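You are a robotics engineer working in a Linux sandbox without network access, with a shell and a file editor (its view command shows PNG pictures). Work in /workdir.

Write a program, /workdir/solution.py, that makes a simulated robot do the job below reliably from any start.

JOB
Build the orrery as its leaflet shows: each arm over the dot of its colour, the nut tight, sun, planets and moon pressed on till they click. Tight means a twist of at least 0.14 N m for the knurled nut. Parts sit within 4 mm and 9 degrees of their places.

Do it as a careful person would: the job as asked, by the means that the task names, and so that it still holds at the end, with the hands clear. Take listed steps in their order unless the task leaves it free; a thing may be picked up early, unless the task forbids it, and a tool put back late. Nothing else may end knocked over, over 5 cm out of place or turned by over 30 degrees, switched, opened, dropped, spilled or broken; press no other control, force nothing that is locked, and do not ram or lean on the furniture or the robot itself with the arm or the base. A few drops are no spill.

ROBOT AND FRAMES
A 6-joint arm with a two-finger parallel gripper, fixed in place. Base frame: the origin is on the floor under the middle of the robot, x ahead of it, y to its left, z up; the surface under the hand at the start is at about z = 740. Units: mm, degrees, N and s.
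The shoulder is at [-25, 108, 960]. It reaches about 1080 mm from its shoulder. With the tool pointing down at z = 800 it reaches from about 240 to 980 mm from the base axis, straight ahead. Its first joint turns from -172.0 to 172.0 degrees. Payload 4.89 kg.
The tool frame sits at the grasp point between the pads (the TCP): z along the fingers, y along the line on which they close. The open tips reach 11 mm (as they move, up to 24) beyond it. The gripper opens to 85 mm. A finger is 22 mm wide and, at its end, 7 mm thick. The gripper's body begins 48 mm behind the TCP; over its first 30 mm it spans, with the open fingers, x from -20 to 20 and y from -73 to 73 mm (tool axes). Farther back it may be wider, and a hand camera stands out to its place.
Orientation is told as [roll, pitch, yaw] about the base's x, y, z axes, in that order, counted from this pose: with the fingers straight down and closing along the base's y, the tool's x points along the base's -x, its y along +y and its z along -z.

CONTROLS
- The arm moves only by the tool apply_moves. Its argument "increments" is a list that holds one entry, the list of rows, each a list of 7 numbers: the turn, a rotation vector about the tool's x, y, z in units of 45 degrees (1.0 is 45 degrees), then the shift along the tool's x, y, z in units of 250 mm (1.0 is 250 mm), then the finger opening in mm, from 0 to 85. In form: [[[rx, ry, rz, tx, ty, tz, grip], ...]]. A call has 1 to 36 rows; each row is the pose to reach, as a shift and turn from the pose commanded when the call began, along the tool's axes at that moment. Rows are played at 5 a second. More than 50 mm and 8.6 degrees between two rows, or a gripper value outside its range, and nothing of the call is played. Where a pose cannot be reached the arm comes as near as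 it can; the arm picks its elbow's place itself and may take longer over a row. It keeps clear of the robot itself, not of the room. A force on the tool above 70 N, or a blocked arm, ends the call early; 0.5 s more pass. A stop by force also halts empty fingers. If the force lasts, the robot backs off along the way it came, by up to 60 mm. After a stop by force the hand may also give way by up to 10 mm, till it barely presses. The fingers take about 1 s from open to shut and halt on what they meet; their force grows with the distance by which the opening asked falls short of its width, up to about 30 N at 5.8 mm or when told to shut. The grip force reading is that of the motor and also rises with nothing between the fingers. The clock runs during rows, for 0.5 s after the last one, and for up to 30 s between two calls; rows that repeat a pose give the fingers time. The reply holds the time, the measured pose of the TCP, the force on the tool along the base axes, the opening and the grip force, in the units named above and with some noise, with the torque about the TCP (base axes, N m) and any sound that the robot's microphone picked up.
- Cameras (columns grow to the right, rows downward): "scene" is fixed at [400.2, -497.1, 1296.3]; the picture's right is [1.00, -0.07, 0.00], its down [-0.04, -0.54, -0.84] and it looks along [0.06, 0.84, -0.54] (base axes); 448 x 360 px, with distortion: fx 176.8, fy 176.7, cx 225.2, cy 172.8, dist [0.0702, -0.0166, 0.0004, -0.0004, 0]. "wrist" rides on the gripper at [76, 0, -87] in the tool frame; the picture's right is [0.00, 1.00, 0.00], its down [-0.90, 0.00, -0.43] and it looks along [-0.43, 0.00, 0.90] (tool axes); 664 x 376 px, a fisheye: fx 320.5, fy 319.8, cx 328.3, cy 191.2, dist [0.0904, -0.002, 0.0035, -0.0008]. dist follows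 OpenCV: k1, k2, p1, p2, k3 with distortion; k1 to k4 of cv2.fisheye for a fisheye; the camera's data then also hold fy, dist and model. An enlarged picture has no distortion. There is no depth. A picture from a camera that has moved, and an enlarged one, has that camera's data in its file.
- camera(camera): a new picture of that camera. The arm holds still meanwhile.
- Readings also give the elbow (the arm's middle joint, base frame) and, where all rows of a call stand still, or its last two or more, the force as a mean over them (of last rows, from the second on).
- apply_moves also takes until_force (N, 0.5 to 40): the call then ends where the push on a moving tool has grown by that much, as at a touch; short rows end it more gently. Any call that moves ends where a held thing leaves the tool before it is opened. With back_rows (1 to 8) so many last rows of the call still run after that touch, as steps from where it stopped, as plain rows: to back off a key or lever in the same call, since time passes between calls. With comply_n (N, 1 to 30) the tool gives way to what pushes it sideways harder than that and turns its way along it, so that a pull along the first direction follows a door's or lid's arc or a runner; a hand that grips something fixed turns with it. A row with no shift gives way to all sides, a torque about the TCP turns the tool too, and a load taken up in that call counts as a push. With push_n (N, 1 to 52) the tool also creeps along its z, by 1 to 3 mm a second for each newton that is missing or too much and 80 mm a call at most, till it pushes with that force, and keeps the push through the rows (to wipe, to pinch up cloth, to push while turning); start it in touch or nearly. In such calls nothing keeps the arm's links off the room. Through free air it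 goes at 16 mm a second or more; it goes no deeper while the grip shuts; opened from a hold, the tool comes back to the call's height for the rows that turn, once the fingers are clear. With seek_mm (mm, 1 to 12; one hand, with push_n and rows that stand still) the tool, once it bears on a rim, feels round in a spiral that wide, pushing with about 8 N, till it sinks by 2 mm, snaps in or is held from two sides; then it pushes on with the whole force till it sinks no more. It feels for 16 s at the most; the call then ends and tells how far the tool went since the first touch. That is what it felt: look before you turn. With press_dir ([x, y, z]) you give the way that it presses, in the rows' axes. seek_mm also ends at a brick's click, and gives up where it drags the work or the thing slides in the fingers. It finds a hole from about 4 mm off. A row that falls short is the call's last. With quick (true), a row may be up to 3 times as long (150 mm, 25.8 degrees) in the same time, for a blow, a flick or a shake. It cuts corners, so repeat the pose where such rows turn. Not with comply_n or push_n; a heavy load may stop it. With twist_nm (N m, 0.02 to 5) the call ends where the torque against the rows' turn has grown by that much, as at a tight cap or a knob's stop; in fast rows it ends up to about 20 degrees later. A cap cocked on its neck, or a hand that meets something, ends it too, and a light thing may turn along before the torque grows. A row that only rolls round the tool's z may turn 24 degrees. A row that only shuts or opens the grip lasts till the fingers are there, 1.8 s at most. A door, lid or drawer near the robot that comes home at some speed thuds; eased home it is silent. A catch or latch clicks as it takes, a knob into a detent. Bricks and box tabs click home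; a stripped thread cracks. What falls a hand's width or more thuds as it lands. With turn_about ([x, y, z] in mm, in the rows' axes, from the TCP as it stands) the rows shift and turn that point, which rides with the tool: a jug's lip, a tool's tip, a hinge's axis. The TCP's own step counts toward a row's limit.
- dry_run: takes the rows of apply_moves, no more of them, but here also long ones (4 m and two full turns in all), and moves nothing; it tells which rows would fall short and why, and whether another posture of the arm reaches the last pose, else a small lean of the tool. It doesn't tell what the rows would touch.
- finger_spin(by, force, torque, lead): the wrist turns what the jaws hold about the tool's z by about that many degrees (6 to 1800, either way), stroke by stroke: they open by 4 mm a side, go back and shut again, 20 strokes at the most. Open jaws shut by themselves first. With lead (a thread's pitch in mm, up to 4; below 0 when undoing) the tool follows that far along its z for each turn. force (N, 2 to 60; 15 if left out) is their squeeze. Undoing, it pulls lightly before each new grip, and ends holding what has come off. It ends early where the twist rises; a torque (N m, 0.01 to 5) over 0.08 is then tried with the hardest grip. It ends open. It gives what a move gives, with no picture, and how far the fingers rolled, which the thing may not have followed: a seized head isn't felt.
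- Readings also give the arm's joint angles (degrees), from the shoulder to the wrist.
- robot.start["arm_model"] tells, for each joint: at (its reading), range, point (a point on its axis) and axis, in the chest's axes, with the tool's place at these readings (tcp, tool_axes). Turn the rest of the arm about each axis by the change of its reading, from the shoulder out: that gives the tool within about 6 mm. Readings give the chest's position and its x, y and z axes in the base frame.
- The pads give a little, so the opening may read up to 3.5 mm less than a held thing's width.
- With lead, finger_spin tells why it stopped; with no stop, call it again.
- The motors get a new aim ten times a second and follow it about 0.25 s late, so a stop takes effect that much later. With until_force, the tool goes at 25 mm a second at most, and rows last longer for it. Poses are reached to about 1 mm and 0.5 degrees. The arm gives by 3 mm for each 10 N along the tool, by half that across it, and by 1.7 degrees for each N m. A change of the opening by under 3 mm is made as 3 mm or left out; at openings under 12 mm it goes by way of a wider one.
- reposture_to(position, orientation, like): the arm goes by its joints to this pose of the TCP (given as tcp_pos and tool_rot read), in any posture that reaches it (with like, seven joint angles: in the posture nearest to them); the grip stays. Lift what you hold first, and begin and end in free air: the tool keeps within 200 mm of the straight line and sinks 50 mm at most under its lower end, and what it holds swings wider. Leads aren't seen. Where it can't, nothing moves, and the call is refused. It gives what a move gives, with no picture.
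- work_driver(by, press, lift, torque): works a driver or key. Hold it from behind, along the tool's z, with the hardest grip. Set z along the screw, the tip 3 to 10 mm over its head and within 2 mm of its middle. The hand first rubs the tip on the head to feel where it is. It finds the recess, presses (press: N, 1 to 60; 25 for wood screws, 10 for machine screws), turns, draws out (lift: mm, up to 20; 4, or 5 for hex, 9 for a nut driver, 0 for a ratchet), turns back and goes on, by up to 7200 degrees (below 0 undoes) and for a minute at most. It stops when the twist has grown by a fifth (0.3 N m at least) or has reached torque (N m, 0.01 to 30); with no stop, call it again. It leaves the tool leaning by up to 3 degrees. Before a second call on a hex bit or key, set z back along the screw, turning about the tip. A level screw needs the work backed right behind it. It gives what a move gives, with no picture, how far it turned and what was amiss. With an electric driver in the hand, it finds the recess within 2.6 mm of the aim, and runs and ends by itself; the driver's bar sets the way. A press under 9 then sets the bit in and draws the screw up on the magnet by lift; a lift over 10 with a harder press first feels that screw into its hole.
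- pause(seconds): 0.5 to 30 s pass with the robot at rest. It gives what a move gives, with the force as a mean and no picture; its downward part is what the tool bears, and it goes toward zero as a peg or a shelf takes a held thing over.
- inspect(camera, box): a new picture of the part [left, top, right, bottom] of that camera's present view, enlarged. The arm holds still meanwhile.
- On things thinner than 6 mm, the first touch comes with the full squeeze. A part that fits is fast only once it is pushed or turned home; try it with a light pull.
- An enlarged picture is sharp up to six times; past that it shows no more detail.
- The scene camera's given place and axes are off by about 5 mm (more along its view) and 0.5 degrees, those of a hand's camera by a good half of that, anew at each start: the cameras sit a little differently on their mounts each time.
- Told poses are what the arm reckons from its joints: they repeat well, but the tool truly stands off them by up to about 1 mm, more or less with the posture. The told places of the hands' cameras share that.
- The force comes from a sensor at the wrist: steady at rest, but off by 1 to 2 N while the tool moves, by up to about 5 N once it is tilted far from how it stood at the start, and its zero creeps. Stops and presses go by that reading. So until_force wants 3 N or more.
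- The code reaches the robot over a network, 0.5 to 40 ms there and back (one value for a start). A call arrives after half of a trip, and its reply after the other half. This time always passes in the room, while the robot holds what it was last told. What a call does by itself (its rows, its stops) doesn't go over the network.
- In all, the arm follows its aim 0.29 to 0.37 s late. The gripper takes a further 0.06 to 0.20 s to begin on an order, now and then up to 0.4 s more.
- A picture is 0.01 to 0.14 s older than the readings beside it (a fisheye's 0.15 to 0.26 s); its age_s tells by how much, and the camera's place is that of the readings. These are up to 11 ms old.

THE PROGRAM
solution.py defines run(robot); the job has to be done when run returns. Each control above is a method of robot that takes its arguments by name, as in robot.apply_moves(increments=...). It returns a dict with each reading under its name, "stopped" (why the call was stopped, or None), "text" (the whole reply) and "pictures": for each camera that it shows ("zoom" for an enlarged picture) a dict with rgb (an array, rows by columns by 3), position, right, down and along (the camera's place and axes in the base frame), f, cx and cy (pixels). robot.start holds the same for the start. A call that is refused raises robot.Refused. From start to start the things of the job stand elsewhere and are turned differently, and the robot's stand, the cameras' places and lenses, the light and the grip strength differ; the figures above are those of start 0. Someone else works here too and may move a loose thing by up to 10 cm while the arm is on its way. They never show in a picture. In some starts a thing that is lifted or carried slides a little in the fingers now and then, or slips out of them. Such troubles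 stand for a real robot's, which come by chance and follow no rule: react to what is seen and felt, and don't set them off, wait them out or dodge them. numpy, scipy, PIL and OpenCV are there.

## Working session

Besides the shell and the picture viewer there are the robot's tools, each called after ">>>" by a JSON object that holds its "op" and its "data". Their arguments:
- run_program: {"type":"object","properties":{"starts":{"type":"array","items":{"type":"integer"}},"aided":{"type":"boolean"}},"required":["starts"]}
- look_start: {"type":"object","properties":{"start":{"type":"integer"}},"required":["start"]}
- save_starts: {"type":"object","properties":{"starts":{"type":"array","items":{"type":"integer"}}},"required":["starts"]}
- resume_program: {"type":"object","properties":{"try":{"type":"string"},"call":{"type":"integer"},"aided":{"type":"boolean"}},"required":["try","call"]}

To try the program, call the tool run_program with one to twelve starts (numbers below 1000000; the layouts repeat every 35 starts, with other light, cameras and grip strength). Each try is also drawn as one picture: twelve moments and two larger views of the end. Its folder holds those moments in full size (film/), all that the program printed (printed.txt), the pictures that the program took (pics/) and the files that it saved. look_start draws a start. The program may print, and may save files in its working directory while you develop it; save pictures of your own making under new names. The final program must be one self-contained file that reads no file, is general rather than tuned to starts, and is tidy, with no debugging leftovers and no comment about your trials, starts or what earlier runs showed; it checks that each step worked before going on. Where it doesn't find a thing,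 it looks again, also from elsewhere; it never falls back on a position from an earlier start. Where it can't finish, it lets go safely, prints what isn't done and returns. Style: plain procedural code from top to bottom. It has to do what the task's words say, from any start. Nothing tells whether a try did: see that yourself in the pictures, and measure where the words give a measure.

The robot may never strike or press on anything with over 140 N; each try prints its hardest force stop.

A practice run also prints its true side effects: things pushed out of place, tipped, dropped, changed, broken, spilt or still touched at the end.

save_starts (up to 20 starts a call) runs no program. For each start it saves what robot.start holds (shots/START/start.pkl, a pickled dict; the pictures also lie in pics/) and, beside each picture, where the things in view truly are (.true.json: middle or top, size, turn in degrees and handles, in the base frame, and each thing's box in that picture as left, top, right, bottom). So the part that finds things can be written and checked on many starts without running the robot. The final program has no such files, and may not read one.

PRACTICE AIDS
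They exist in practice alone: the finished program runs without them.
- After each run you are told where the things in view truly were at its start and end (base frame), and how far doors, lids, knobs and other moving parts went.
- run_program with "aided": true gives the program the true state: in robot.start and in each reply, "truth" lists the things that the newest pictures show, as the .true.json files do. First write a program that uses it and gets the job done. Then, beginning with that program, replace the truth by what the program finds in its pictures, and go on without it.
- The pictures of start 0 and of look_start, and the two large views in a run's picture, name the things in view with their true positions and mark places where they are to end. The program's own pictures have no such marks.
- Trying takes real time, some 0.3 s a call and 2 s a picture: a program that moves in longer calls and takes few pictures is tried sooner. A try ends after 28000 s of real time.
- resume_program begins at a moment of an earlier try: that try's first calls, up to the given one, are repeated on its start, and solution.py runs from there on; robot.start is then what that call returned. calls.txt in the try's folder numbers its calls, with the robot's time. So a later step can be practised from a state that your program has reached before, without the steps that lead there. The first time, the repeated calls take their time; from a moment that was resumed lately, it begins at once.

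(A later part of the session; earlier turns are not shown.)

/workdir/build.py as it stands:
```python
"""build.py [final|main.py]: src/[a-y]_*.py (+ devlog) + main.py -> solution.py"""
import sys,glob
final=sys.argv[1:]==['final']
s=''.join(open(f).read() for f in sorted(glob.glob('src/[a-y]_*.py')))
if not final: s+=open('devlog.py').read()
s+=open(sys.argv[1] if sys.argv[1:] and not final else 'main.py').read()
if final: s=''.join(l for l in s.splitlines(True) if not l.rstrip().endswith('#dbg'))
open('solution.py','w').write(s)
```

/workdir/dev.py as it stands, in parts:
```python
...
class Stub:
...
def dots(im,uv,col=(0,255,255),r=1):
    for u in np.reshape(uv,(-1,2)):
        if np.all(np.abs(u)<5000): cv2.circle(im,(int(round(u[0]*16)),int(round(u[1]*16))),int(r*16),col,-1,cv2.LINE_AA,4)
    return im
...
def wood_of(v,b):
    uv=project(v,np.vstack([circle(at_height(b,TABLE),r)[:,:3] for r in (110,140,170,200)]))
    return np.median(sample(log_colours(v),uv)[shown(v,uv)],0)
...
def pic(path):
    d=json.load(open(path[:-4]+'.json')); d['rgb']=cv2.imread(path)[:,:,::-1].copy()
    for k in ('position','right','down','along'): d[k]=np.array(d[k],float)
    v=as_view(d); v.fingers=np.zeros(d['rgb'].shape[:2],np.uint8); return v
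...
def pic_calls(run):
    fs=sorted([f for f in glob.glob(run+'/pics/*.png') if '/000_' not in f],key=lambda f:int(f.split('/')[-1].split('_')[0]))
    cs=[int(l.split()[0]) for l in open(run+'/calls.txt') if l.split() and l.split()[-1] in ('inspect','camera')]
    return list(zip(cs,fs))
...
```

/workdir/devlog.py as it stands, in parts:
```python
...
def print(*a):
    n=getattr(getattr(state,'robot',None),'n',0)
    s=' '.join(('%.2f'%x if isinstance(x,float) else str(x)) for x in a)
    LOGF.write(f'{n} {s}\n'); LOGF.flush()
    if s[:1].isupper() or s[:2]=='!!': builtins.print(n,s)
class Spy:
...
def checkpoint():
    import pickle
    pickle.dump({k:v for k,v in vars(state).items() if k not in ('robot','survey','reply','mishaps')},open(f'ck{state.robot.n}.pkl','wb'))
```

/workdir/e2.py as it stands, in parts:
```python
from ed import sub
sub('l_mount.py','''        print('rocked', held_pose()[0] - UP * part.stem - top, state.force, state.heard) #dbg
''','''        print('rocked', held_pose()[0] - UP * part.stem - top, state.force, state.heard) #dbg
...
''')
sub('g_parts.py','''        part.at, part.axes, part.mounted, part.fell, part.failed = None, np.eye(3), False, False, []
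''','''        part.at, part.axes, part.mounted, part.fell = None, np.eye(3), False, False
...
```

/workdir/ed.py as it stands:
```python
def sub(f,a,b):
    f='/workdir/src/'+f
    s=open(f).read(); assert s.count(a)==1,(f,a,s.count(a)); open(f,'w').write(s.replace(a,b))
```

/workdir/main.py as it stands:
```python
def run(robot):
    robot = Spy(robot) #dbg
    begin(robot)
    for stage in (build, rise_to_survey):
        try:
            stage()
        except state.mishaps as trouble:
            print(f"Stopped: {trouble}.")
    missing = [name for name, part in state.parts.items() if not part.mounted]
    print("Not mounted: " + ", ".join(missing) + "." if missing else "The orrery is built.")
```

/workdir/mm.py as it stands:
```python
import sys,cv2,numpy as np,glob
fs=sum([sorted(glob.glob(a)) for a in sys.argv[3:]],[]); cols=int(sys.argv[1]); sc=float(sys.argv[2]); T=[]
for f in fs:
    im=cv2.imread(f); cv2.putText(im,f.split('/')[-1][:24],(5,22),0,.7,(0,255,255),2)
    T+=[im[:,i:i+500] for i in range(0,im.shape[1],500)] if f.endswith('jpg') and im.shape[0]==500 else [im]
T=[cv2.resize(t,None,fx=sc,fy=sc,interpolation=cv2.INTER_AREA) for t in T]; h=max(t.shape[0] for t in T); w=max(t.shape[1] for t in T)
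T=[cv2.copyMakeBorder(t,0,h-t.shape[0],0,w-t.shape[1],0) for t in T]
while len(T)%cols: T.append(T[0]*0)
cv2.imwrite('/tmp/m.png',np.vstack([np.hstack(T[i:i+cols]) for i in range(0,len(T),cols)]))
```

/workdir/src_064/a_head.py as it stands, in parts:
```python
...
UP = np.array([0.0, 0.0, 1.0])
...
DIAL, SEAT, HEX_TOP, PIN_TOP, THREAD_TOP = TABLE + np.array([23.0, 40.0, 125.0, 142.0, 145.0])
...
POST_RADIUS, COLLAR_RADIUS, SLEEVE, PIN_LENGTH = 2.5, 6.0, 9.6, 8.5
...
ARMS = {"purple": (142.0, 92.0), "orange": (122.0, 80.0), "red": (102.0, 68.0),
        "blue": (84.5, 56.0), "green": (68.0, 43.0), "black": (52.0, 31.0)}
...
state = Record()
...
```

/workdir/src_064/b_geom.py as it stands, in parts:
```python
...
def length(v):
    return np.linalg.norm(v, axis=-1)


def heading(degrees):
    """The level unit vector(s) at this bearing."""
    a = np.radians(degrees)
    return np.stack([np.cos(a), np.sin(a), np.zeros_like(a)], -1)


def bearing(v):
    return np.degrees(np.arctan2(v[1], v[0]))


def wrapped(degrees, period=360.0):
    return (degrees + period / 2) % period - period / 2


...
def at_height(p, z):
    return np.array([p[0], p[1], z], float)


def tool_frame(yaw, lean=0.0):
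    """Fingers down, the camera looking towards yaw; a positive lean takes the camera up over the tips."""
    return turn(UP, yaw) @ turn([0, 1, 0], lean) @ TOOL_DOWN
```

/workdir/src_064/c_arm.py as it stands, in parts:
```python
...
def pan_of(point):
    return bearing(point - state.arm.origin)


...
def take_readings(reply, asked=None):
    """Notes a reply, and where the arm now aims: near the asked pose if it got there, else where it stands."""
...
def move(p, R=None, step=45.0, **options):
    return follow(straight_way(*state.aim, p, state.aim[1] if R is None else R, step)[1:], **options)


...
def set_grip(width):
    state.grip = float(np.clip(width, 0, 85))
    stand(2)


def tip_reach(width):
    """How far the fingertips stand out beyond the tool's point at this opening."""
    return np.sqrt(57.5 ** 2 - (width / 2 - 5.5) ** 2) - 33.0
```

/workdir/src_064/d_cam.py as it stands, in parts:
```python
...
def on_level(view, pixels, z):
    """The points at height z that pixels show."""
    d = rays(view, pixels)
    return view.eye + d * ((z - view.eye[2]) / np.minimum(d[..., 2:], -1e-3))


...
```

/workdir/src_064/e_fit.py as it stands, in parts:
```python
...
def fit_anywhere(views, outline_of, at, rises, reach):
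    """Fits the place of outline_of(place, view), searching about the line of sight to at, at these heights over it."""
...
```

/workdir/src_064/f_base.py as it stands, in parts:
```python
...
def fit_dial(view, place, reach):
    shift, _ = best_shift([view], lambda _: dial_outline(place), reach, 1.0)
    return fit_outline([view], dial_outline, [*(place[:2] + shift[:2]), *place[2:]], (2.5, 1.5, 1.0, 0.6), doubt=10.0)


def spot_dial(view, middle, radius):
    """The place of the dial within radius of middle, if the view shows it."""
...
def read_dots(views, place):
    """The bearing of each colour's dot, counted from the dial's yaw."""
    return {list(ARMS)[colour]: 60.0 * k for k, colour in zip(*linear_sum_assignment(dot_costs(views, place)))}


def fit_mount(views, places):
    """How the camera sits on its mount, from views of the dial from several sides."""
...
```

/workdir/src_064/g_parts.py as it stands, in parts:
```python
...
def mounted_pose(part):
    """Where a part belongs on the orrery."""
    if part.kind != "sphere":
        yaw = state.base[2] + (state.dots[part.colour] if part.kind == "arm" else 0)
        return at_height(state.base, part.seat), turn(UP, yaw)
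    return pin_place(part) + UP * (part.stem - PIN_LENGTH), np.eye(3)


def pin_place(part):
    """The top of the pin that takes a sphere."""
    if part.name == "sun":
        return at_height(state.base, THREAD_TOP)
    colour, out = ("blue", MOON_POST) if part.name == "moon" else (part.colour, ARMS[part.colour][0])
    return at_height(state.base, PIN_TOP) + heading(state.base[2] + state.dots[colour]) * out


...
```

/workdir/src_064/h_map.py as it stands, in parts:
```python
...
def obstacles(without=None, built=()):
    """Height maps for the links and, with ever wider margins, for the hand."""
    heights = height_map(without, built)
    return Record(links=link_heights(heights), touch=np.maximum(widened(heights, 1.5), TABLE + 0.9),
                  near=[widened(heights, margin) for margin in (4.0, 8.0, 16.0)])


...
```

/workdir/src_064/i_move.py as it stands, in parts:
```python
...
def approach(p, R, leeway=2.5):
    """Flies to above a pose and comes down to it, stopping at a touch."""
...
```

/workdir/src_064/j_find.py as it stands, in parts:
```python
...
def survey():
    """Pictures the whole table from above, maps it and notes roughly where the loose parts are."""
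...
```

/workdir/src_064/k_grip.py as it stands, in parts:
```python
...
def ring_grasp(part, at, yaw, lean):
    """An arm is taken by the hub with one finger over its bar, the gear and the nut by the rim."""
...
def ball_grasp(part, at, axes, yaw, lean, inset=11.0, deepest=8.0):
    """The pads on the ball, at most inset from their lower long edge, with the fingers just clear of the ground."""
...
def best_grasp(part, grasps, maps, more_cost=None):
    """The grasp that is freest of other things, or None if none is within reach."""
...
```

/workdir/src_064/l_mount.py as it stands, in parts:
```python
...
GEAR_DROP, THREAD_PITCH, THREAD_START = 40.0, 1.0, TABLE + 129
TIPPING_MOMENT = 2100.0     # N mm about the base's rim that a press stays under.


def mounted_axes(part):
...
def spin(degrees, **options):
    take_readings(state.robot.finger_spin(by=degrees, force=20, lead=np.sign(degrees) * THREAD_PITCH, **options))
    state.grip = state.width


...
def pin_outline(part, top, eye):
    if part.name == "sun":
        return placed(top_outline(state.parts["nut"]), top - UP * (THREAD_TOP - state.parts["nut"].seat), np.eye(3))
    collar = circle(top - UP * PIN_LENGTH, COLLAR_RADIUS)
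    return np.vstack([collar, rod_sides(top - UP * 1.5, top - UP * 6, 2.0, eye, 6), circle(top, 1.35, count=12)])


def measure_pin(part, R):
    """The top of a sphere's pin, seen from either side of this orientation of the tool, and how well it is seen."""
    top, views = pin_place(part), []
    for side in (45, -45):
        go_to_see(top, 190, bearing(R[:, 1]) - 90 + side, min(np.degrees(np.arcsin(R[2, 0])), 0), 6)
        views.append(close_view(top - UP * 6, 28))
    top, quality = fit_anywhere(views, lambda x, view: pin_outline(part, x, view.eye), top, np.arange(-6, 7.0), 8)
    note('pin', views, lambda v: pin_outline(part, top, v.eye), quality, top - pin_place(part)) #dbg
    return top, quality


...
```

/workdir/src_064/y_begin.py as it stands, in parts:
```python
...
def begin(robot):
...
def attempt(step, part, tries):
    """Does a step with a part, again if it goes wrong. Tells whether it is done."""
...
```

```bash
cd /workdir && cat > mkstate.py <<'E'
import sys
from dev import *
def calib(run):
    begin(Stub(int(run.split('start')[1])))
    PC=pic_calls(run)
    V=[pic(f) for c,f in PC[:8] if 'zoom' in f][:5]
    w=pic(PC[0][1]); place=spot_dial(w,on_level(w,w.centre,DIAL),480)
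    state.wood=wood_of(w,place); places=[]
    for v in V:
        place,q=fit_dial(v,np.r_[place[:3],0.0],12); places.append(place)
    place,mount,err=fit_mount(V,places)
    state.base,state.mount,state.dots=place,mount,read_dots(V,place)
    return dict(base=place.tolist(),mount=mount.tolist(),wood=state.wood.tolist(),dots={k:float(v) for k,v in state.dots.items()},err=float(err))
if __name__=='__main__': print(calib(sys.argv[1]))
E
S=$(python3 mkstate.py runs/065_start259); echo $S
cat > m_common.py <<E
S259=$S
def truth():
    out={}
    for r in (state.robot.camera(camera='scene'),):
        T=r.get('truth',[]); T=T['things'] if isinstance(T,dict) and 'things' in T else T
        for t in T: out[t['name']]=t
    return out
def tell(tag):
    T=truth(); b=T['orrery base']
    print('TELL',tag,'base',b['centre'],b['yaw'],'nut',[T.get('knurled nut',{}).get(k) for k in ('foot_top_z','yaw','tilt')],'gear',[T.get('gear wheel',{}).get(k) for k in ('foot_top_z','tilt')])
    print('   arms',' '.join('%s %d/%d/%d'%(c,wrapped(T[c+' arm']['yaw']-state.base[2]-state.dots[c]).round(),T[c+' arm']['tilt'],T[c+' arm']['centre'][2]) for c in ARMS if c+' arm' in T))
    s=''
    for p in state.parts.values():
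        t=T.get({'moon':'white moon','sun':'yellow sun'}.get(p.name,p.name))
        if p.kind=='sphere' and p.mounted and t:
            d=np.array(t['centre'])-(pin_place(p)+UP*(p.radius+4.7-PIN_LENGTH)); s+='%s %s=%.1f '%(p.name.split()[0],d,length(d))
    print('   ',s)
def resume(robot,S):
    robot=Spy(robot); robot.start=dict(robot.start,pictures=robot.camera(camera='wrist')['pictures'])
    begin(robot)
    state.base,state.mount,state.wood,state.dots=np.array(S['base']),np.array(S['mount']),np.array(S['wood'],np.float32),S['dots']
    for p in state.parts.values():
        if p.kind!='sphere': p.mounted,(p.at,p.axes)=True,mounted_pose(p)
def nut_pose():
    nut=state.parts['nut']
    return ring_grasp(nut,nut.at+UP*2,pan_of(nut.at),0)
def retighten(torque):
    g=nut_pose(); state.grip=38.; approach(g.p,g.R); spin(720,torque=torque)
    print('SPIN',torque,state.reply['stopped'],state.reply['text'][-330:].replace('\n',' '))
E
cat > m_nut.py <<'E'
def run(robot):
    resume(robot,S259); tell('start'); survey(); checkpoint()
    for p in [p for p in state.parts.values() if p.kind=='sphere'][:-1]:
        attempt(mount_sphere,p,3); move(state.p+UP*60); tell(p.name)
    for t in (0.14,0.22,0.3,0.4):
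        retighten(t); move(state.p+UP*60); tell('torque %.2f'%t)
E
cat m_common.py m_nut.py > /tmp/mm.py; python3 build.py /tmp/mm.py; grep -n "state.force" src/c_arm.py
```

```text
{'base': [644.0904324159804, 356.5734613734664, 14.653430041407596], 'mount': [-0.35442781252044386, -1.4596150679805049, 4.539582661333133, 0.034063821896723294, 0.1847951874698728, -0.3527363560601035], 'wood': [0.29958927631378174, -0.25064077973365784, 4.773641586303711], 'dots': {'blue': 0.0, 'purple': 60.0, 'green': 120.0, 'red': 180.0, 'black': 240.0, 'orange': 300.0}, 'err': 0.11167868460427975}
72:    state.force = np.array(reply.get("mean force", reply["ft_force"]), float) #dbg
```

>>> {"op": "resume_program", "data": {"try": "065_start259", "call": 416, "aided": true}}

```text
start 259: the program crashed; ended at 1157 s after 1 calls; force stops 0; side effects: none; picture: runs/066_start259/film.png
truly, at the start (base frame, mm): orrery base middle [644.0, 357.0, 812.0], turned -45.0 degrees; gear wheel middle [669.0, 197.0, 745.0], turned -26.0 degrees; purple arm middle [535.0, 158.0, 786.0], turned -44.0 degrees; orange arm middle [511.0, 580.0, 780.0], turned 31.0 degrees; red arm middle [420.0, 598.0, 774.0], turned 52.0 degrees; blue arm middle [489.0, 449.0, 768.0], turned 51.0 degrees; green arm middle [576.0, 461.0, 762.0], turned 45.0 degrees; black arm middle [483.0, 307.0, 756.0], turned -70.0 degrees; purple planet middle [761.0, 259.0, 755.0], turned -108.0 degrees; orange planet middle [826.0, 394.0, 753.0], turned -158.0 degrees; red planet middle [970.0, 287.0, 747.0], turned -29.0 degrees; blue planet middle [698.0, 457.0, 749.0], turned 54.0 degrees; white moon middle [788.0, 356.0, 746.0], turned -39.0 degrees; green planet middle [905.0, 159.0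, 748.0], turned -5.0 degrees; knurled nut middle [585.0, 557.0, 746.0], turned -128.0 degrees; yellow sun middle [814.0, 306.0, 756.0], turned 95.0 degrees
truly, at the end (base frame, mm): orrery base middle [644.0, 357.0, 812.0], turned -45.0 degrees; gear wheel middle [644.0, 357.0, 785.0], turned -168.0 degrees; purple arm middle [663.0, 424.0, 836.0], turned 74.0 degrees; orange arm middle [685.0, 313.0, 842.0], turned -46.0 degrees; red arm middle [596.0, 344.0, 848.0], turned -165.0 degrees; blue arm middle [698.0, 371.0, 853.0], turned 15.0 degrees; green arm middle [621.0, 380.0, 860.0], turned 134.0 degrees; black arm middle [636.0, 333.0, 866.0], turned -109.0 degrees; purple planet middle [761.0, 259.0, 755.0], turned -108.0 degrees; orange planet middle [620.0, 620.0, 759.0], turned -138.0 degrees; red planet middle [680.0, 117.0, 753.0], turned 163.0 degrees; blue planet middle [452.0, 489.0, 755.0], turned 114.0 degrees; white moon middle [716.0, 80.0, 751.0], turned 122.0 degrees; green planet middle [752.0, 45.0, 754.0], turned 55.0 degrees; black planet middle [656.0, 68.0, 752.0], turned 143.0 degrees; knurled nut middle [644.0, 357.0, 869.0], turned 167.0 degrees
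Traceback (most recent call last):
  File "solution.py", line 2347, in run
    resume(robot,S259); tell('start'); survey(); checkpoint()
    ~~~~~~^^^^^^^^^^^^
  File "solution.py", line 2335, in resume
    robot=Spy(robot); robot.start=dict(robot.start,pictures=robot.camera(camera='wrist')['pictures'])
                                                            ~~~~~~~~~~~~^^^^^^^^^^^^^^^^
  File "solution.py", line 2296, in g
    with open('poses.pkl','ab') as fh: pickle.dump((s.n,state.p,state.R,state.width,getattr(state,'hold',None),getattr(state.held,'name',None),getattr(state,'base',None)),fh)
                                                        ^^^^^^^
AttributeError: 'types.SimpleNamespace' object has no attribute 'p'
```

```bash
cd /workdir && sed -i "s/robot.start=dict(robot.start,pictures=robot.camera(/robot.start=dict(robot.start,pictures=robot.r.camera(/" m_common.py && cat m_common.py m_nut.py > /tmp/mm.py; python3 build.py /tmp/mm.py
```

```text
(no output)
```

>>> {"op": "resume_program", "data": {"try": "065_start259", "call": 416, "aided": true}}

```text
start 259: the program ran to its end; ended at 1795 s after 281 calls; force stops 0; side effects: none; picture: runs/067_start259/film.png
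truly, at the start (base frame, mm): orrery base middle [644.0, 357.0, 812.0], turned -45.0 degrees; gear wheel middle [669.0, 197.0, 745.0], turned -26.0 degrees; purple arm middle [535.0, 158.0, 786.0], turned -44.0 degrees; orange arm middle [511.0, 580.0, 780.0], turned 31.0 degrees; red arm middle [420.0, 598.0, 774.0], turned 52.0 degrees; blue arm middle [489.0, 449.0, 768.0], turned 51.0 degrees; green arm middle [576.0, 461.0, 762.0], turned 45.0 degrees; black arm middle [483.0, 307.0, 756.0], turned -70.0 degrees; purple planet middle [761.0, 259.0, 755.0], turned -108.0 degrees; orange planet middle [826.0, 394.0, 753.0], turned -158.0 degrees; red planet middle [970.0, 287.0, 747.0], turned -29.0 degrees; blue planet middle [698.0, 457.0, 749.0], turned 54.0 degrees; white moon middle [788.0, 356.0, 746.0], turned -39.0 degrees; green planet middle [905.0, 159.0, 748.0], turned -5.0 degrees; knurled nut middle [585.0, 557.0, 746.0], turned -128.0 degrees; yellow sun middle [814.0, 306.0, 756.0], turned 95.0 degrees
truly, at the end (base frame, mm): orrery base middle [644.0, 356.0, 812.0], turned -45.0 degrees; gear wheel middle [644.0, 356.0, 785.0], turned -168.0 degrees; purple arm middle [664.0, 424.0, 836.0], turned 74.0 degrees; orange arm middle [687.0, 313.0, 841.0], turned -46.0 degrees; red arm middle [597.0, 343.0, 849.0], turned -165.0 degrees; blue arm middle [698.0, 369.0, 853.0], turned 14.0 degrees; green arm middle [622.0, 380.0, 861.0], turned 134.0 degrees; black arm middle [637.0, 333.0, 866.0], turned -106.0 degrees; purple planet middle [684.0, 493.0, 889.0], turned 132.0 degrees; orange planet middle [731.0, 268.0, 890.0], turned 82.0 degrees; red planet middle [547.0, 329.0, 889.0], turned 119.0 degrees; blue planet middle [728.0,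 376.0, 887.0], turned 129.0 degrees; white moon middle [759.0, 383.0, 881.0], turned 18.0 degrees; green planet middle [597.0, 405.0, 889.0], turned 96.0 degrees; black planet middle [630.0, 307.0, 886.0], turned -92.0 degrees; knurled nut middle [644.0, 356.0, 869.0], turned 165.0 degrees
 [[780.0, 790.0], 0]
172 TELL blue planet base [644.0, 356.0, 812.0] -45.00 nut [[863.0, 875.0], 165.0, 0] gear [[780.0, 790.0], 0]
204 TELL red planet base [644.0, 356.0, 812.0] -45.00 nut [[863.0, 875.0], 165.0, 0] gear [[780.0, 790.0], 0]
231 TELL orange planet base [644.0, 356.0, 812.0] -45.00 nut [[863.0, 875.0], 165.0, 0] gear [[780.0, 790.0], 0]
260 TELL purple planet base [644.0, 356.0, 812.0] -45.00 nut [[863.0, 875.0], 165.0, 0] gear [[780.0, 790.0], 0]
263 SPIN 0.14 the twist at the wrist rose to the torque asked for .12, 0.14, 0.02] grip_width: 39.2 gripper_force: 0.2 joint angles: [20.1, 32.3, 0.0, 86.3, 118.6, 90.0, -10.2] elbow: [271.0, 85.1, 1319.0] chest position: [0.1, -0.0, 960.0] chest axes: [[1.0, 0.0, 0.0], [0.0, 1.0, 0.0], [0.0, 0.0, 1.0]] fingers rolled: 1.0 strokes: 2 stopped: the twist at the wrist rose to the torque asked for
265 TELL torque 0.14 base [644.0, 356.0, 812.0] -45.00 nut [[863.0, 875.0], 166.0, 0] gear [[780.0, 790.0], 0]
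268 SPIN 0.22 the twist at the wrist rose to the torque asked for 0.19, 0.15, 0.03] grip_width: 39.2 gripper_force: 0.1 joint angles: [20.1, 32.3, 0.0, 86.3, 118.5, 90.0, -8.8] elbow: [271.1, 84.2, 1318.9] chest position: [0.1, -0.0, 960.0] chest axes: [[1.0, 0.0, 0.0], [0.0, 1.0, 0.0], [0.0, 0.0, 1.0]] fingers rolled: 0.0 strokes: 2 stopped: the twist at the wrist rose to the torque asked for
270 TELL torque 0.22 base [644.0, 356.0, 812.0] -45.00 nut [[863.0, 875.0], 165.0, 0] gear [[780.0, 790.0], 0]
273 SPIN 0.30 the twist at the wrist rose to the torque asked for 0.14, 0.06, 0.04] grip_width: 39.2 gripper_force: 0.1 joint angles: [20.1, 32.2, 0.0, 86.4, 118.6, 90.1, -8.4] elbow: [270.0, 84.1, 1320.1] chest position: [0.1, -0.0, 960.0] chest axes: [[1.0, 0.0, 0.0], [0.0, 1.0, 0.0], [0.0, 0.0, 1.0]] fingers rolled: 1.0 strokes: 2 stopped: the twist at the wrist rose to the torque asked for
275 TELL torque 0.30 base [644.0, 356.0, 812.0] -45.00 nut [[863.0, 875.0], 165.0, 0] gear [[780.0, 790.0], 0]
278 SPIN 0.40 the twist at the wrist rose to the torque asked for 0.17, 0.06, 0.03] grip_width: 39.2 gripper_force: 0.0 joint angles: [20.1, 32.2, 0.0, 86.3, 118.5, 90.1, -7.4] elbow: [270.1, 85.2, 1318.9] chest position: [0.1, -0.0, 960.0] chest axes: [[1.0, 0.0, 0.0], [0.0, 1.0, 0.0], [0.0, 0.0, 1.0]] fingers rolled: 0.0 strokes: 2 stopped: the twist at the wrist rose to the torque asked for
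280 TELL torque 0.40 base [644.0, 356.0, 812.0] -45.00 nut [[863.0, 875.0], 165.0, 0] gear [[780.0, 790.0], 0]
```

```bash
cd /workdir && cp final_064.py solution.py; grep -E -A2 "TELL|SPIN" runs/067_start259/log.txt | grep -v -E "^--|see |ready" | cut -c1-520; grep -E "press|sway" runs/067_start259/log.txt | grep snap | cut -c1-100
```

```text
1 TELL start base [644.0, 357.0, 812.0] -45.00 nut [[863.0, 875.0], 167.0, 0] gear [[780.0, 790.0], 0]
1    arms purple -1/0/836 orange -1/0/842 red 0/0/848 blue 0/1/853 green -1/1/860 black -4/1/866
1     
61 TELL black planet base [644.0, 357.0, 812.0] -45.00 nut [[863.0, 875.0], 167.0, 0] gear [[780.0, 790.0], 0]
61    arms purple -1/0/836 orange -1/0/842 red 0/0/848 blue 0/0/854 green -1/0/860 black -3/2/865
61     black [-3.3 -0.4 -1.2]=3.6 
102 TELL green planet base [644.0, 356.0, 812.0] -45.00 nut [[863.0, 875.0], 167.0, 0] gear [[780.0, 790.0], 0]
102    arms purple -1/0/836 orange -1/0/842 red 0/0/848 blue 0/0/854 green -1/1/859 black -1/1/866
102     black [-1.3 -0.4 -0.2]=1.4 green [-0.3  0.1 -1.2]=1.2 
130 TELL moon base [644.0, 356.0, 812.0] -45.00 nut [[863.0, 875.0], 167.0, 0] gear [[780.0, 790.0], 0]
130    arms purple -1/1/835 orange -1/1/842 red 0/1/849 blue -1/2/852 green -1/1/860 black -1/0/866
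130     black [-1.3  0.6  0.8]=1.7 green [ 0.7  1.1 -0.2]=1.3 moon [ 1.7  0.1 -3.2]=3.6 
172 TELL blue planet base [644.0, 356.0, 812.0] -45.00 nut [[863.0, 875.0], 165.0, 0] gear [[780.0, 790.0], 0]
172    arms purple -1/1/835 orange -1/2/842 red 0/2/849 blue 0/2/852 green 0/1/860 black 0/0/866
172     black [ 0.7 -0.4  0.8]=1.1 green [0.7 0.1 0.8]=1.1 moon [ 1.7  0.1 -4.2]=4.5 blue [ 1.2  0.1 -2.7]=2.9 
204 TELL red planet base [644.0, 356.0, 812.0] -45.00 nut [[863.0, 875.0], 165.0, 0] gear [[780.0, 790.0], 0]
204    arms purple -1/0/836 orange -1/0/842 red 0/0/848 blue -1/1/853 green -1/1/860 black -1/1/866
204     black [-0.3 -0.4 -0.2]=0.6 green [ 0.7  1.1 -0.2]=1.3 moon [ 1.7 -1.9 -2.2]=3.4 blue [ 1.2 -0.9 -1.7]=2.3 red [ 0.6  0.2 -0.2]=0.7 
231 TELL orange planet base [644.0, 356.0, 812.0] -45.00 nut [[863.0, 875.0], 165.0, 0] gear [[780.0, 790.0], 0]
231    arms purple -1/1/836 orange -1/2/840 red 0/2/849 blue -2/2/853 green -1/0/861 black -1/0/866
231     black [ 0.7 -0.4 -0.2]=0.8 green [0.7 0.1 0.8]=1.1 moon [ 2.7 -3.9 -2.2]=5.2 blue [ 2.2 -2.9 -1.7]=4.0 red [ 2.6 -1.8  2.8]=4.2 orange [ 2.2 -2.8 -4.2]=5.5 
260 TELL purple planet base [644.0, 356.0, 812.0] -45.00 nut [[863.0, 875.0], 165.0, 0] gear [[780.0, 790.0], 0]
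260    arms purple -1/1/835 orange -1/2/842 red 0/1/849 blue 0/2/853 green 0/0/860 black 0/0/866
260     black [ 0.7 -0.4  0.8]=1.1 green [ 0.7  0.1 -0.2]=0.7 moon [ 1.7  0.1 -3.2]=3.6 blue [ 1.2  0.1 -1.7]=2.1 red [ 2.6 -0.8  2.8]=3.9 orange [ 2.2  0.2 -1.2]=2.5 purple [ 2.3  1.5 -2.2]=3.5 
263 SPIN 0.14 the twist at the wrist rose to the torque asked for .12, 0.14, 0.02] grip_width: 39.2 gripper_force: 0.2 joint angles: [20.1, 32.3, 0.0, 86.3, 118.6, 90.0, -10.2] elbow: [271.0, 85.1, 1319.0] chest position: [0.1, -0.0, 960.0] chest axes: [[1.0, 0.0, 0.0], [0.0, 1.0, 0.0], [0.0, 0.0, 1.0]] fingers rolled: 1.0 strokes: 2 stopped: the twist at the wrist rose to the torque asked for
265 TELL torque 0.14 base [644.0, 356.0, 812.0] -45.00 nut [[863.0, 875.0], 166.0, 0] gear [[780.0, 790.0], 0]
265    arms purple -1/1/835 orange -1/2/841 red 0/2/849 blue -1/2/852 green -1/0/860 black 0/0/866
265     black [ 0.7 -0.4  0.8]=1.1 green [0.7 0.1 0.8]=1.1 moon [ 2.7 -0.9 -3.2]=4.3 blue [ 2.2 -0.9 -2.7]=3.6 red [ 2.6 -0.8  2.8]=3.9 orange [ 1.2 -1.8 -2.2]=3.1 purple [ 3.3  0.5 -1.2]=3.6 
268 SPIN 0.22 the twist at the wrist rose to the torque asked for 0.19, 0.15, 0.03] grip_width: 39.2 gripper_force: 0.1 joint angles: [20.1, 32.3, 0.0, 86.3, 118.5, 90.0, -8.8] elbow: [271.1, 84.2, 1318.9] chest position: [0.1, -0.0, 960.0] chest axes: [[1.0, 0.0, 0.0], [0.0, 1.0, 0.0], [0.0, 0.0, 1.0]] fingers rolled: 0.0 strokes: 2 stopped: the twist at the wrist rose to the torque asked for
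270 TELL torque 0.22 base [644.0, 356.0, 812.0] -45.00 nut [[863.0, 875.0], 165.0, 0] gear [[780.0, 790.0], 0]
270    arms purple -1/1/835 orange -1/2/841 red 0/2/850 blue -1/2/852 green -1/0/861 black 0/0/866
270     black [ 0.7 -0.4  0.8]=1.1 green [0.7 0.1 0.8]=1.1 moon [ 2.7 -1.9 -3.2]=4.6 blue [ 2.2 -1.9 -2.7]=4.0 red [ 2.6 -0.8  2.8]=3.9 orange [ 1.2 -1.8 -3.2]=3.8 purple [ 3.3 -0.5 -1.2]=3.6 
273 SPIN 0.30 the twist at the wrist rose to the torque asked for 0.14, 0.06, 0.04] grip_width: 39.2 gripper_force: 0.1 joint angles: [20.1, 32.2, 0.0, 86.4, 118.6, 90.1, -8.4] elbow: [270.0, 84.1, 1320.1] chest position: [0.1, -0.0, 960.0] chest axes: [[1.0, 0.0, 0.0], [0.0, 1.0, 0.0], [0.0, 0.0, 1.0]] fingers rolled: 1.0 strokes: 2 stopped: the twist at the wrist rose to the torque asked for
275 TELL torque 0.30 base [644.0, 356.0, 812.0] -45.00 nut [[863.0, 875.0], 165.0, 0] gear [[780.0, 790.0], 0]
275    arms purple -1/0/836 orange -1/1/841 red 0/1/849 blue -1/2/852 green -1/0/860 black -1/0/866
275     black [-0.3 -0.4  0.8]=1.0 green [0.7 0.1 0.8]=1.1 moon [ 2.7 -1.9 -3.2]=4.6 blue [ 2.2 -0.9 -2.7]=3.6 red [ 1.6 -0.8  1.8]=2.5 orange [ 0.2 -1.8 -2.2]=2.8 purple [ 2.3 -0.5 -0.2]=2.4 
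278 SPIN 0.40 the twist at the wrist rose to the torque asked for 0.17, 0.06, 0.03] grip_width: 39.2 gripper_force: 0.0 joint angles: [20.1, 32.2, 0.0, 86.3, 118.5, 90.1, -7.4] elbow: [270.1, 85.2, 1318.9] chest position: [0.1, -0.0, 960.0] chest axes: [[1.0, 0.0, 0.0], [0.0, 1.0, 0.0], [0.0, 0.0, 1.0]] fingers rolled: 0.0 strokes: 2 stopped: the twist at the wrist rose to the torque asked for
280 TELL torque 0.40 base [644.0, 356.0, 812.0] -45.00 nut [[863.0, 875.0], 165.0, 0] gear [[780.0, 790.0], 0]
280    arms purple -1/0/836 orange -1/2/841 red 0/2/849 blue -1/2/853 green -1/0/861 black -1/0/866
280     black [-0.3  0.6  0.8]=1.0 green [0.7 0.1 0.8]=1.1 moon [ 2.7 -2.9 -3.2]=5.1 blue [ 2.2 -1.9 -1.7]=3.4 red [ 1.6 -1.8  2.8]=3.7 orange [ 1.2 -1.8 -3.2]=3.8 purple [ 2.3 -0.5 -0.2]=2.4 
58 press 20 [ 0.4 -0.6 -3. ] [ 0.1 -3.3 17.8] snap 0.32 0.00
99 press 20 [-0.7  1.4 -4.6] [-2.3  0.7 17.8] snap 0.41 0.00
127 press 14 [ 2.4 -0.  -5.1] [ 2.8 -0.4  8.8] snap 0.40 0.00
169 press 20 [ 1.7  0.2 -4.1] [ 2.4 -1.2 17.5] snap 0.60 0.00
201 sway 25 [ -5.4  -0.1 -10.9] [-5.4 -2.4 22.7] snap
228 press 14 [ 0.9 -1.2 -6.8] [ 2.  -2.2  9. ] snap 0.30 0.00
257 press 14 [ 1.1  1.7 -6.8] [1.  1.8 8.3] snap 0.36 0.00
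```

```bash
cd /workdir && sed -n 196,216p src/l_mount.py && PYTHONPATH=. python3 - <<'E'
from ed import sub
sub('g_parts.py','''def pin_place(part):
    """The top of the pin that takes a sphere."""''','''def pin_place(part, askew=0.0):
    """The top of the pin that takes a sphere, with its arm so many degrees off the dot."""''')
sub('g_parts.py','heading(state.base[2] + state.dots[colour]) * out','heading(state.base[2] + state.dots[colour] + askew) * out')
sub('l_mount.py','''    top, quality = fit_anywhere(views, lambda x, view: pin_outline(part, x, view.eye), top, np.arange(-6, 7.0), 8)
''','''    fits = []
    for askew in (0, -ARM_PLAY, ARM_PLAY):
        fits.append(fit_anywhere(views, lambda x, view: pin_outline(part, x, view.eye), pin_place(part, askew),
                                 np.arange(-6, 7.0), 8))
        if fits[-1][1] > 0.8:
            break
    top, quality = max(fits, key=lambda fit: fit[1]) #dbg
''')
sub('l_mount.py','''top - pin_place(part)) #dbg
    return top, quality
''','''top - pin_place(part)) #dbg
    return max(fits, key=lambda fit: fit[1])
''')
sub('l_mount.py','''TIPPING_MOMENT = 2100.0     # N mm about the base's rim that a press stays under.
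''','''TIPPING_MOMENT = 2100.0     # N mm about the base's rim that a press stays under.
ARM_PLAY = 4.5              # How far an arm can turn either way on the column.
''')
E
cat > m_level.py <<'E'
def square(part):
    at, axes = mounted_pose(part); out = bearing(at - at_height(state.base, 0))
    G=[ball_grasp(part, at, axes, out + s, lean) for s in (0,180) for lean in (0,18,-18)]
    g=best_grasp(part,G,obstacles(part)); print('square',part.name,g.cost)
    state.grip=part.width+26; approach(g.p,g.R)
    set_grip(part.width+1); print('w',state.width,state.force); set_grip(part.width+14); move(state.p+UP*50)
def nudge(part,push):
    R=tool_frame(pan_of(part.at)); p=part.at+UP*part.radius-R[:,2]*tip_reach(0)
    state.grip=0.; approach(p+UP*16,R); move(p-UP*10,R,step=3,until_force=push); print('nudge',state.p-p,state.force); move(p+UP*50,step=6)
def wait(s): take_readings(state.robot.pause(seconds=s)); tell('after %d s'%s)
def run(robot):
    resume(robot,S259); tell('start'); survey(); checkpoint(); P=state.parts
    for n in ('black planet','green planet','moon','blue planet','orange planet','purple planet','sun','red planet'):
        attempt(mount_sphere,P[n],3); move(state.p+UP*60); tell(n)
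    wait(10); wait(30)
    for n in ('orange planet','blue planet','purple planet','red planet'): square(P[n]); tell('squared '+n)
    wait(30)
    nudge(P['red planet'],6); tell('nudged'); wait(10); wait(30); wait(30)
E
cat m_common.py m_level.py > /tmp/mm.py; python3 build.py /tmp/mm.py
```

```text
    return np.vstack([collar, rod_sides(top - UP * 1.5, top - UP * 6, 2.0, eye, 6), circle(top, 1.35, count=12)])


def measure_pin(part, R):
    """The top of a sphere's pin, seen from either side of this orientation of the tool, and how well it is seen."""
    top, views = pin_place(part), []
    for side in (45, -45):
        go_to_see(top, 190, bearing(R[:, 1]) - 90 + side, min(np.degrees(np.arcsin(R[2, 0])), 0), 6)
        views.append(close_view(top - UP * 6, 28))
    top, quality = fit_anywhere(views, lambda x, view: pin_outline(part, x, view.eye), top, np.arange(-6, 7.0), 8)
    note('pin', views, lambda v: pin_outline(part, top, v.eye), quality, top - pin_place(part)) #dbg
    return top, quality


def find_pin(part, R):
    top, quality = measure_pin(part, R)
    if quality < 0.5:
        find_base_again()
        raise Trouble(f"the pin for the {part.name} is not where it should be")
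    return top
```

>>> {"op": "resume_program", "data": {"try": "065_start259", "call": 416, "aided": true}}

```text
start 259: the program ran to its end; ended at 1983 s after 334 calls; force stops 0; side effects: none; picture: runs/068_start259/film.png
truly, at the start (base frame, mm): orrery base middle [644.0, 357.0, 812.0], turned -45.0 degrees; gear wheel middle [669.0, 197.0, 745.0], turned -26.0 degrees; purple arm middle [535.0, 158.0, 786.0], turned -44.0 degrees; orange arm middle [511.0, 580.0, 780.0], turned 31.0 degrees; red arm middle [420.0, 598.0, 774.0], turned 52.0 degrees; blue arm middle [489.0, 449.0, 768.0], turned 51.0 degrees; green arm middle [576.0, 461.0, 762.0], turned 45.0 degrees; black arm middle [483.0, 307.0, 756.0], turned -70.0 degrees; purple planet middle [761.0, 259.0, 755.0], turned -108.0 degrees; orange planet middle [826.0, 394.0, 753.0], turned -158.0 degrees; red planet middle [970.0, 287.0, 747.0], turned -29.0 degrees; blue planet middle [698.0, 457.0, 749.0], turned 54.0 degrees; white moon middle [788.0, 356.0, 746.0], turned -39.0 degrees; green planet middle [905.0, 159.0, 748.0], turned -5.0 degrees; knurled nut middle [585.0, 557.0, 746.0], turned -128.0 degrees; yellow sun middle [814.0, 306.0, 756.0], turned 95.0 degrees
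truly, at the end (base frame, mm): orrery base middle [644.0, 356.0, 812.0], turned -45.0 degrees; gear wheel middle [644.0, 356.0, 785.0], turned -168.0 degrees; purple arm middle [663.0, 424.0, 836.0], turned 75.0 degrees; orange arm middle [687.0, 314.0, 841.0], turned -45.0 degrees; red arm middle [596.0, 343.0, 848.0], turned -165.0 degrees; blue arm middle [698.0, 370.0, 853.0], turned 14.0 degrees; green arm middle [622.0, 380.0, 860.0], turned 134.0 degrees; black arm middle [637.0, 333.0, 866.0], turned -106.0 degrees; purple planet middle [682.0, 493.0, 889.0], turned 133.0 degrees; orange planet middle [731.0, 269.0, 892.0], turned -19.0 degrees; red planet middle [546.0, 329.0, 887.0], turned -121.0 degrees; blue planet middle [727.0, 377.0, 887.0], turned -165.0 degrees; white moon middle [758.0, 385.0, 882.0], turned 19.0 degrees; green planet middle [597.0, 405.0, 888.0], turned -25.0 degrees; black planet middle [630.0, 306.0, 886.0], turned 87.0 degrees; knurled nut middle [644.0, 356.0, 869.0], turned 165.0 degrees
1 TELL start base [644.0, 357.0, 812.0] -45.00 nut [[863.0, 875.0], 167.0, 0] gear [[780.0, 790.0], 0]
61 TELL black planet base [644.0, 357.0, 812.0] -45.00 nut [[863.0, 875.0], 167.0, 0] gear [[780.0, 790.0], 0]
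97 TELL green planet base [644.0, 356.0, 812.0] -45.00 nut [[863.0, 875.0], 167.0, 0] gear [[780.0, 790.0], 0]
127 TELL moon base [644.0, 356.0, 812.0] -45.00 nut [[863.0, 875.0], 165.0, 0] gear [[780.0, 790.0], 0]
164 TELL blue planet base [644.0, 356.0, 812.0] -45.00 nut [[863.0, 875.0], 165.0, 0] gear [[780.0, 790.0], 0]
194 TELL orange planet base [644.0, 356.0, 812.0] -45.00 nut [[863.0, 875.0], 165.0, 0] gear [[780.0, 791.0], 1]
224 TELL purple planet base [644.0, 356.0, 812.0] -45.00 nut [[863.0, 875.0], 165.0, 0] gear [[780.0, 790.0], 0]
262 TELL sun base [644.0, 356.0, 812.0] -45.00 nut [[863.0, 875.0], 165.0, 0] gear [[780.0, 790.0], 0]
293 TELL red planet base [644.0, 356.0, 812.0] -45.00 nut [[863.0, 875.0], 165.0, 0] gear [[780.0, 790.0], 0]
295 TELL after 10 s base [644.0, 356.0, 812.0] -45.00 nut [[863.0, 875.0], 165.0, 0] gear [[780.0, 790.0], 0]
297 TELL after 30 s base [644.0, 356.0, 812.0] -45.00 nut [[863.0, 875.0], 165.0, 0] gear [[780.0, 790.0], 0]
303 TELL squared orange planet base [644.0, 356.0, 812.0] -45.00 nut [[863.0, 875.0], 165.0, 0] gear [[780.0, 790.0], 0]
309 TELL squared blue planet base [644.0, 356.0, 812.0] -45.00 nut [[863.0, 875.0], 165.0, 0] gear [[780.0, 790.0], 0]
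315 TELL squared purple planet base [644.0, 356.0, 812.0] -45.00 nut [[863.0, 875.0], 165.0, 0] gear [[780.0, 790.0], 0]
321 TELL squared red planet base [644.0, 356.0, 812.0] -45.00 nut [[863.0, 875.0], 165.0, 0] gear [[780.0, 790.0], 0]
323 TELL after 30 s base [644.0, 356.0, 812.0] -45.00 nut [[863.0, 875.0], 165.0, 0] gear [[780.0, 790.0], 0]
327 TELL nudged base [644.0, 356.0, 812.0] -45.00 nut [[863.0, 875.0], 165.0, 0] gear [[780.0, 790.0], 0]
329 TELL after 10 s base [644.0, 356.0, 812.0] -45.00 nut [[863.0, 875.0], 165.0, 0] gear [[780.0, 790.0], 0]
331 TELL after 30 s base [644.0, 356.0, 812.0] -45.00 nut [[863.0, 875.0], 165.0, 0] gear [[780.0, 790.0], 0]
333 TELL after 30 s base [644.0, 356.0, 812.0] -45.00 nut [[863.0, 875.0], 165.0, 0] gear [[780.0, 790.0], 0]
```

```bash
cd /workdir && cp final_064.py solution.py; grep -E -A2 "TELL" runs/068_start259/log.txt | grep -v -E "^--|see |ready" | sed 's/ base \[.*//' | cut -c1-260 | tail -48; grep -E " (square|w|nudge) " runs/068_start259/log.txt; grep -E "press|sway" runs/068_start259/log.txt | grep snap | cut -c1-100
```

```text
164 TELL blue planet
164    arms purple -1/1/835 orange -1/2/841 red 0/2/849 blue 0/2/852 green 1/2/860 black 0/1/866
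164     black [ 0.7 -0.4  0.8]=1.1 green [-0.3 -0.9  0.8]=1.3 moon [ 1.7  0.1 -4.2]=4.5 blue [ 1.2  0.1 -2.7]=2.9 
194 TELL orange planet
194    arms purple 0/1/836 orange 0/2/840 red 0/2/849 blue -1/2/853 green 0/1/861 black 0/1/866
194     black [-0.3 -0.4 -0.2]=0.6 green [-0.3 -0.9  1.8]=2.1 moon [ 1.7 -1.9 -2.2]=3.4 blue [ 1.2 -1.9 -1.7]=2.8 orange [ 2.2 -1.8 -4.2]=5.1 
224 TELL purple planet
224    arms purple 0/2/835 orange -1/2/842 red -1/2/850 blue 0/2/853 green 0/1/860 black -1/0/866
224     black [-1.3 -0.4  0.8]=1.6 green [ 0.7  1.1 -0.2]=1.3 moon [ 0.7  0.1 -3.2]=3.3 blue [ 1.2  0.1 -1.7]=2.1 orange [ 1.2  0.2 -0.2]=1.2 purple [ 1.3  1.5 -3.2]=3.8 
262 TELL sun
262    arms purple -1/1/835 orange -1/2/841 red 0/2/850 blue -1/2/852 green -1/0/861 black -1/0/866
262     black [-1.3 -0.4  0.8]=1.6 green [-0.3  0.1  0.8]=0.9 moon [ 1.7 -0.9 -3.2]=3.7 blue [ 1.2 -0.9 -2.7]=3.1 orange [ 2.2 -0.8 -3.2]=3.9 purple [ 2.3  0.5 -1.2]=2.7 
293 TELL red planet
293    arms purple -1/0/836 orange -1/1/841 red 0/1/848 blue -1/1/853 green -1/0/860 black -1/1/866
293     black [-0.3 -0.4 -0.2]=0.6 green [ 0.7  0.1 -0.2]=0.7 moon [ 1.7 -0.9 -2.2]=2.9 blue [ 1.2 -0.9 -1.7]=2.3 red [ 0.6 -0.8  0.8]=1.3 orange [-0.8 -1.8 -1.2]=2.3 purple [ 2.3 -0.5 -0.2]=2.4 
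295 TELL after 10 s
295    arms purple -1/0/836 orange -1/1/841 red 0/1/848 blue -1/1/853 green -1/0/860 black -1/1/866
295     black [-0.3 -0.4 -0.2]=0.6 green [ 0.7  0.1 -0.2]=0.7 moon [ 1.7 -0.9 -2.2]=2.9 blue [ 1.2 -0.9 -1.7]=2.3 red [ 0.6 -0.8  0.8]=1.3 orange [-0.8 -1.8 -1.2]=2.3 purple [ 2.3 -0.5 -0.2]=2.4 
297 TELL after 30 s
297    arms purple -1/0/836 orange -1/1/841 red 0/1/848 blue -1/1/853 green -1/0/860 black -1/1/866
297     black [-0.3 -0.4 -0.2]=0.6 green [ 0.7  0.1 -0.2]=0.7 moon [ 1.7 -0.9 -2.2]=2.9 blue [ 1.2 -0.9 -1.7]=2.3 red [ 0.6 -0.8  0.8]=1.3 orange [-0.8 -1.8 -1.2]=2.3 purple [ 2.3 -0.5 -0.2]=2.4 
303 TELL squared orange planet
303    arms purple -1/0/836 orange -1/1/841 red 0/1/848 blue -1/1/853 green 0/0/860 black -1/0/866
303     black [-0.3 -0.4 -0.2]=0.6 green [ 0.7  0.1 -0.2]=0.7 moon [ 1.7 -0.9 -2.2]=2.9 blue [ 1.2 -0.9 -1.7]=2.3 red [ 0.6 -1.8  0.8]=2.0 orange [ 0.2 -0.8 -1.2]=1.4 purple [ 2.3 -0.5 -0.2]=2.4 
309 TELL squared blue planet
309    arms purple -1/0/836 orange -1/1/841 red 0/1/848 blue -1/1/853 green 0/0/860 black -1/0/866
309     black [-0.3 -0.4  0.8]=1.0 green [ 0.7  0.1 -0.2]=0.7 moon [ 1.7 -0.9 -2.2]=2.9 blue [ 1.2 -0.9 -1.7]=2.3 red [ 0.6 -1.8  0.8]=2.0 orange [ 0.2 -0.8 -1.2]=1.4 purple [ 2.3 -0.5 -0.2]=2.4 
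315 TELL squared purple planet
315    arms purple 0/0/836 orange 0/1/841 red 1/1/849 blue 0/2/853 green 0/0/860 black -1/0/866
315     black [-0.3 -0.4  0.8]=1.0 green [0.7 0.1 0.8]=1.1 moon [ 1.7  0.1 -3.2]=3.6 blue [ 1.2  0.1 -1.7]=2.1 red [ 1.6 -2.8  1.8]=3.7 orange [ 2.2  0.2 -2.2]=3.1 purple [ 0.3  0.5 -0.2]=0.6 
321 TELL squared red planet
321    arms purple 0/0/836 orange 0/1/841 red 0/1/849 blue -1/2/853 green -1/0/860 black -1/0/866
321     black [-0.3 -0.4  0.8]=1.0 green [0.7 0.1 0.8]=1.1 moon [ 1.7 -1.9 -3.2]=4.1 blue [ 1.2 -0.9 -2.7]=3.1 red [ 0.6 -1.8  1.8]=2.6 orange [ 2.2 -0.8 -2.2]=3.2 purple [ 1.3  0.5 -0.2]=1.4 
323 TELL after 30 s
323    arms purple 0/0/836 orange 0/1/841 red 0/1/849 blue -1/2/853 green -1/0/860 black -1/0/866
323     black [-0.3 -0.4  0.8]=1.0 green [0.7 0.1 0.8]=1.1 moon [ 1.7 -1.9 -3.2]=4.1 blue [ 1.2 -0.9 -2.7]=3.1 red [ 0.6 -1.8  1.8]=2.6 orange [ 2.2 -0.8 -2.2]=3.2 purple [ 1.3  0.5 -0.2]=1.4 
327 TELL nudged
327    arms purple 0/0/836 orange 0/1/841 red 0/1/848 blue -1/1/853 green -1/0/860 black -1/0/866
327     black [-0.3 -0.4  0.8]=1.0 green [ 0.7  0.1 -0.2]=0.7 moon [ 1.7 -0.9 -2.2]=2.9 blue [ 1.2 -0.9 -1.7]=2.3 red [ 0.6 -1.8  0.8]=2.0 orange [ 1.2 -0.8 -1.2]=1.8 purple [ 0.3 -0.5 -0.2]=0.6 
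329 TELL after 10 s
329    arms purple 0/0/836 orange 0/1/841 red 0/1/848 blue -1/1/853 green -1/0/860 black -1/0/866
329     black [-0.3 -0.4  0.8]=1.0 green [ 0.7  0.1 -0.2]=0.7 moon [ 1.7 -0.9 -2.2]=2.9 blue [ 1.2 -0.9 -1.7]=2.3 red [ 0.6 -1.8  0.8]=2.0 orange [ 1.2 -0.8 -1.2]=1.8 purple [ 0.3 -0.5 -0.2]=0.6 
331 TELL after 30 s
331    arms purple 0/0/836 orange 0/1/841 red 0/1/848 blue -1/1/853 green -1/0/860 black -1/0/866
331     black [-0.3 -0.4  0.8]=1.0 green [ 0.7  0.1 -0.2]=0.7 moon [ 1.7 -0.9 -2.2]=2.9 blue [ 1.2 -0.9 -1.7]=2.3 red [ 0.6 -1.8  0.8]=2.0 orange [ 1.2 -0.8 -1.2]=1.8 purple [ 0.3 -0.5 -0.2]=0.6 
333 TELL after 30 s
333    arms purple 0/0/836 orange 0/1/841 red 0/1/848 blue -1/1/853 green -1/0/860 black -1/0/866
333     black [-0.3 -0.4  0.8]=1.0 green [ 0.7  0.1 -0.2]=0.7 moon [ 1.7 -0.9 -2.2]=2.9 blue [ 1.2 -0.9 -1.7]=2.3 red [ 0.6 -1.8  0.8]=2.0 orange [ 1.2 -0.8 -1.2]=1.8 purple [ 0.3 -0.5 -0.2]=0.6 
297 square orange planet 0.41
300 w 30.40 [ 0.6 -1.1  0.2]
303 square blue planet 1.52
306 w 21.70 [ 0.2 -1.2  0.1]
309 square purple planet 0.40
312 w 40.90 [ 0.7 -1.3  0.3]
315 square red planet 1.56
318 w 16.80 [ 0.3 -0.8  0.6]
325 nudge [-0.7 -0.3 -4.3] [ 0.5 -1.1  1.4]
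58 press 20 [ 0.4 -1.  -2.5] [-0.3 -2.9 18.3] snap 0.54 0.00
94 press 20 [-0.3  1.7 -4.8] [-1.2  1.1 17.6] snap 0.30 0.00
124 sway 20 [ 3.9  0.2 -9. ] [ 6.7  1.3 19.8] snap
161 press 20 [ 3.   0.4 -4.4] [ 4.   0.1 17.5] snap 0.50 0.00
191 sway 20 [ 3.1 -2.5 -7.8] [ 4.5 -5.5 18.9] snap
221 press 20 [  0.9   5.1 -10. ] [ 1.3  2.5 16.5] snap 0.40 0.00
259 press 20 [ 0.2  0.3 -1.7] [-1.  -1.4 18.3] snap 0.32 0.00
290 sway 25 [ -4.9  -0.9 -10.6] [-7.5 -2.6 24.1] snap
```

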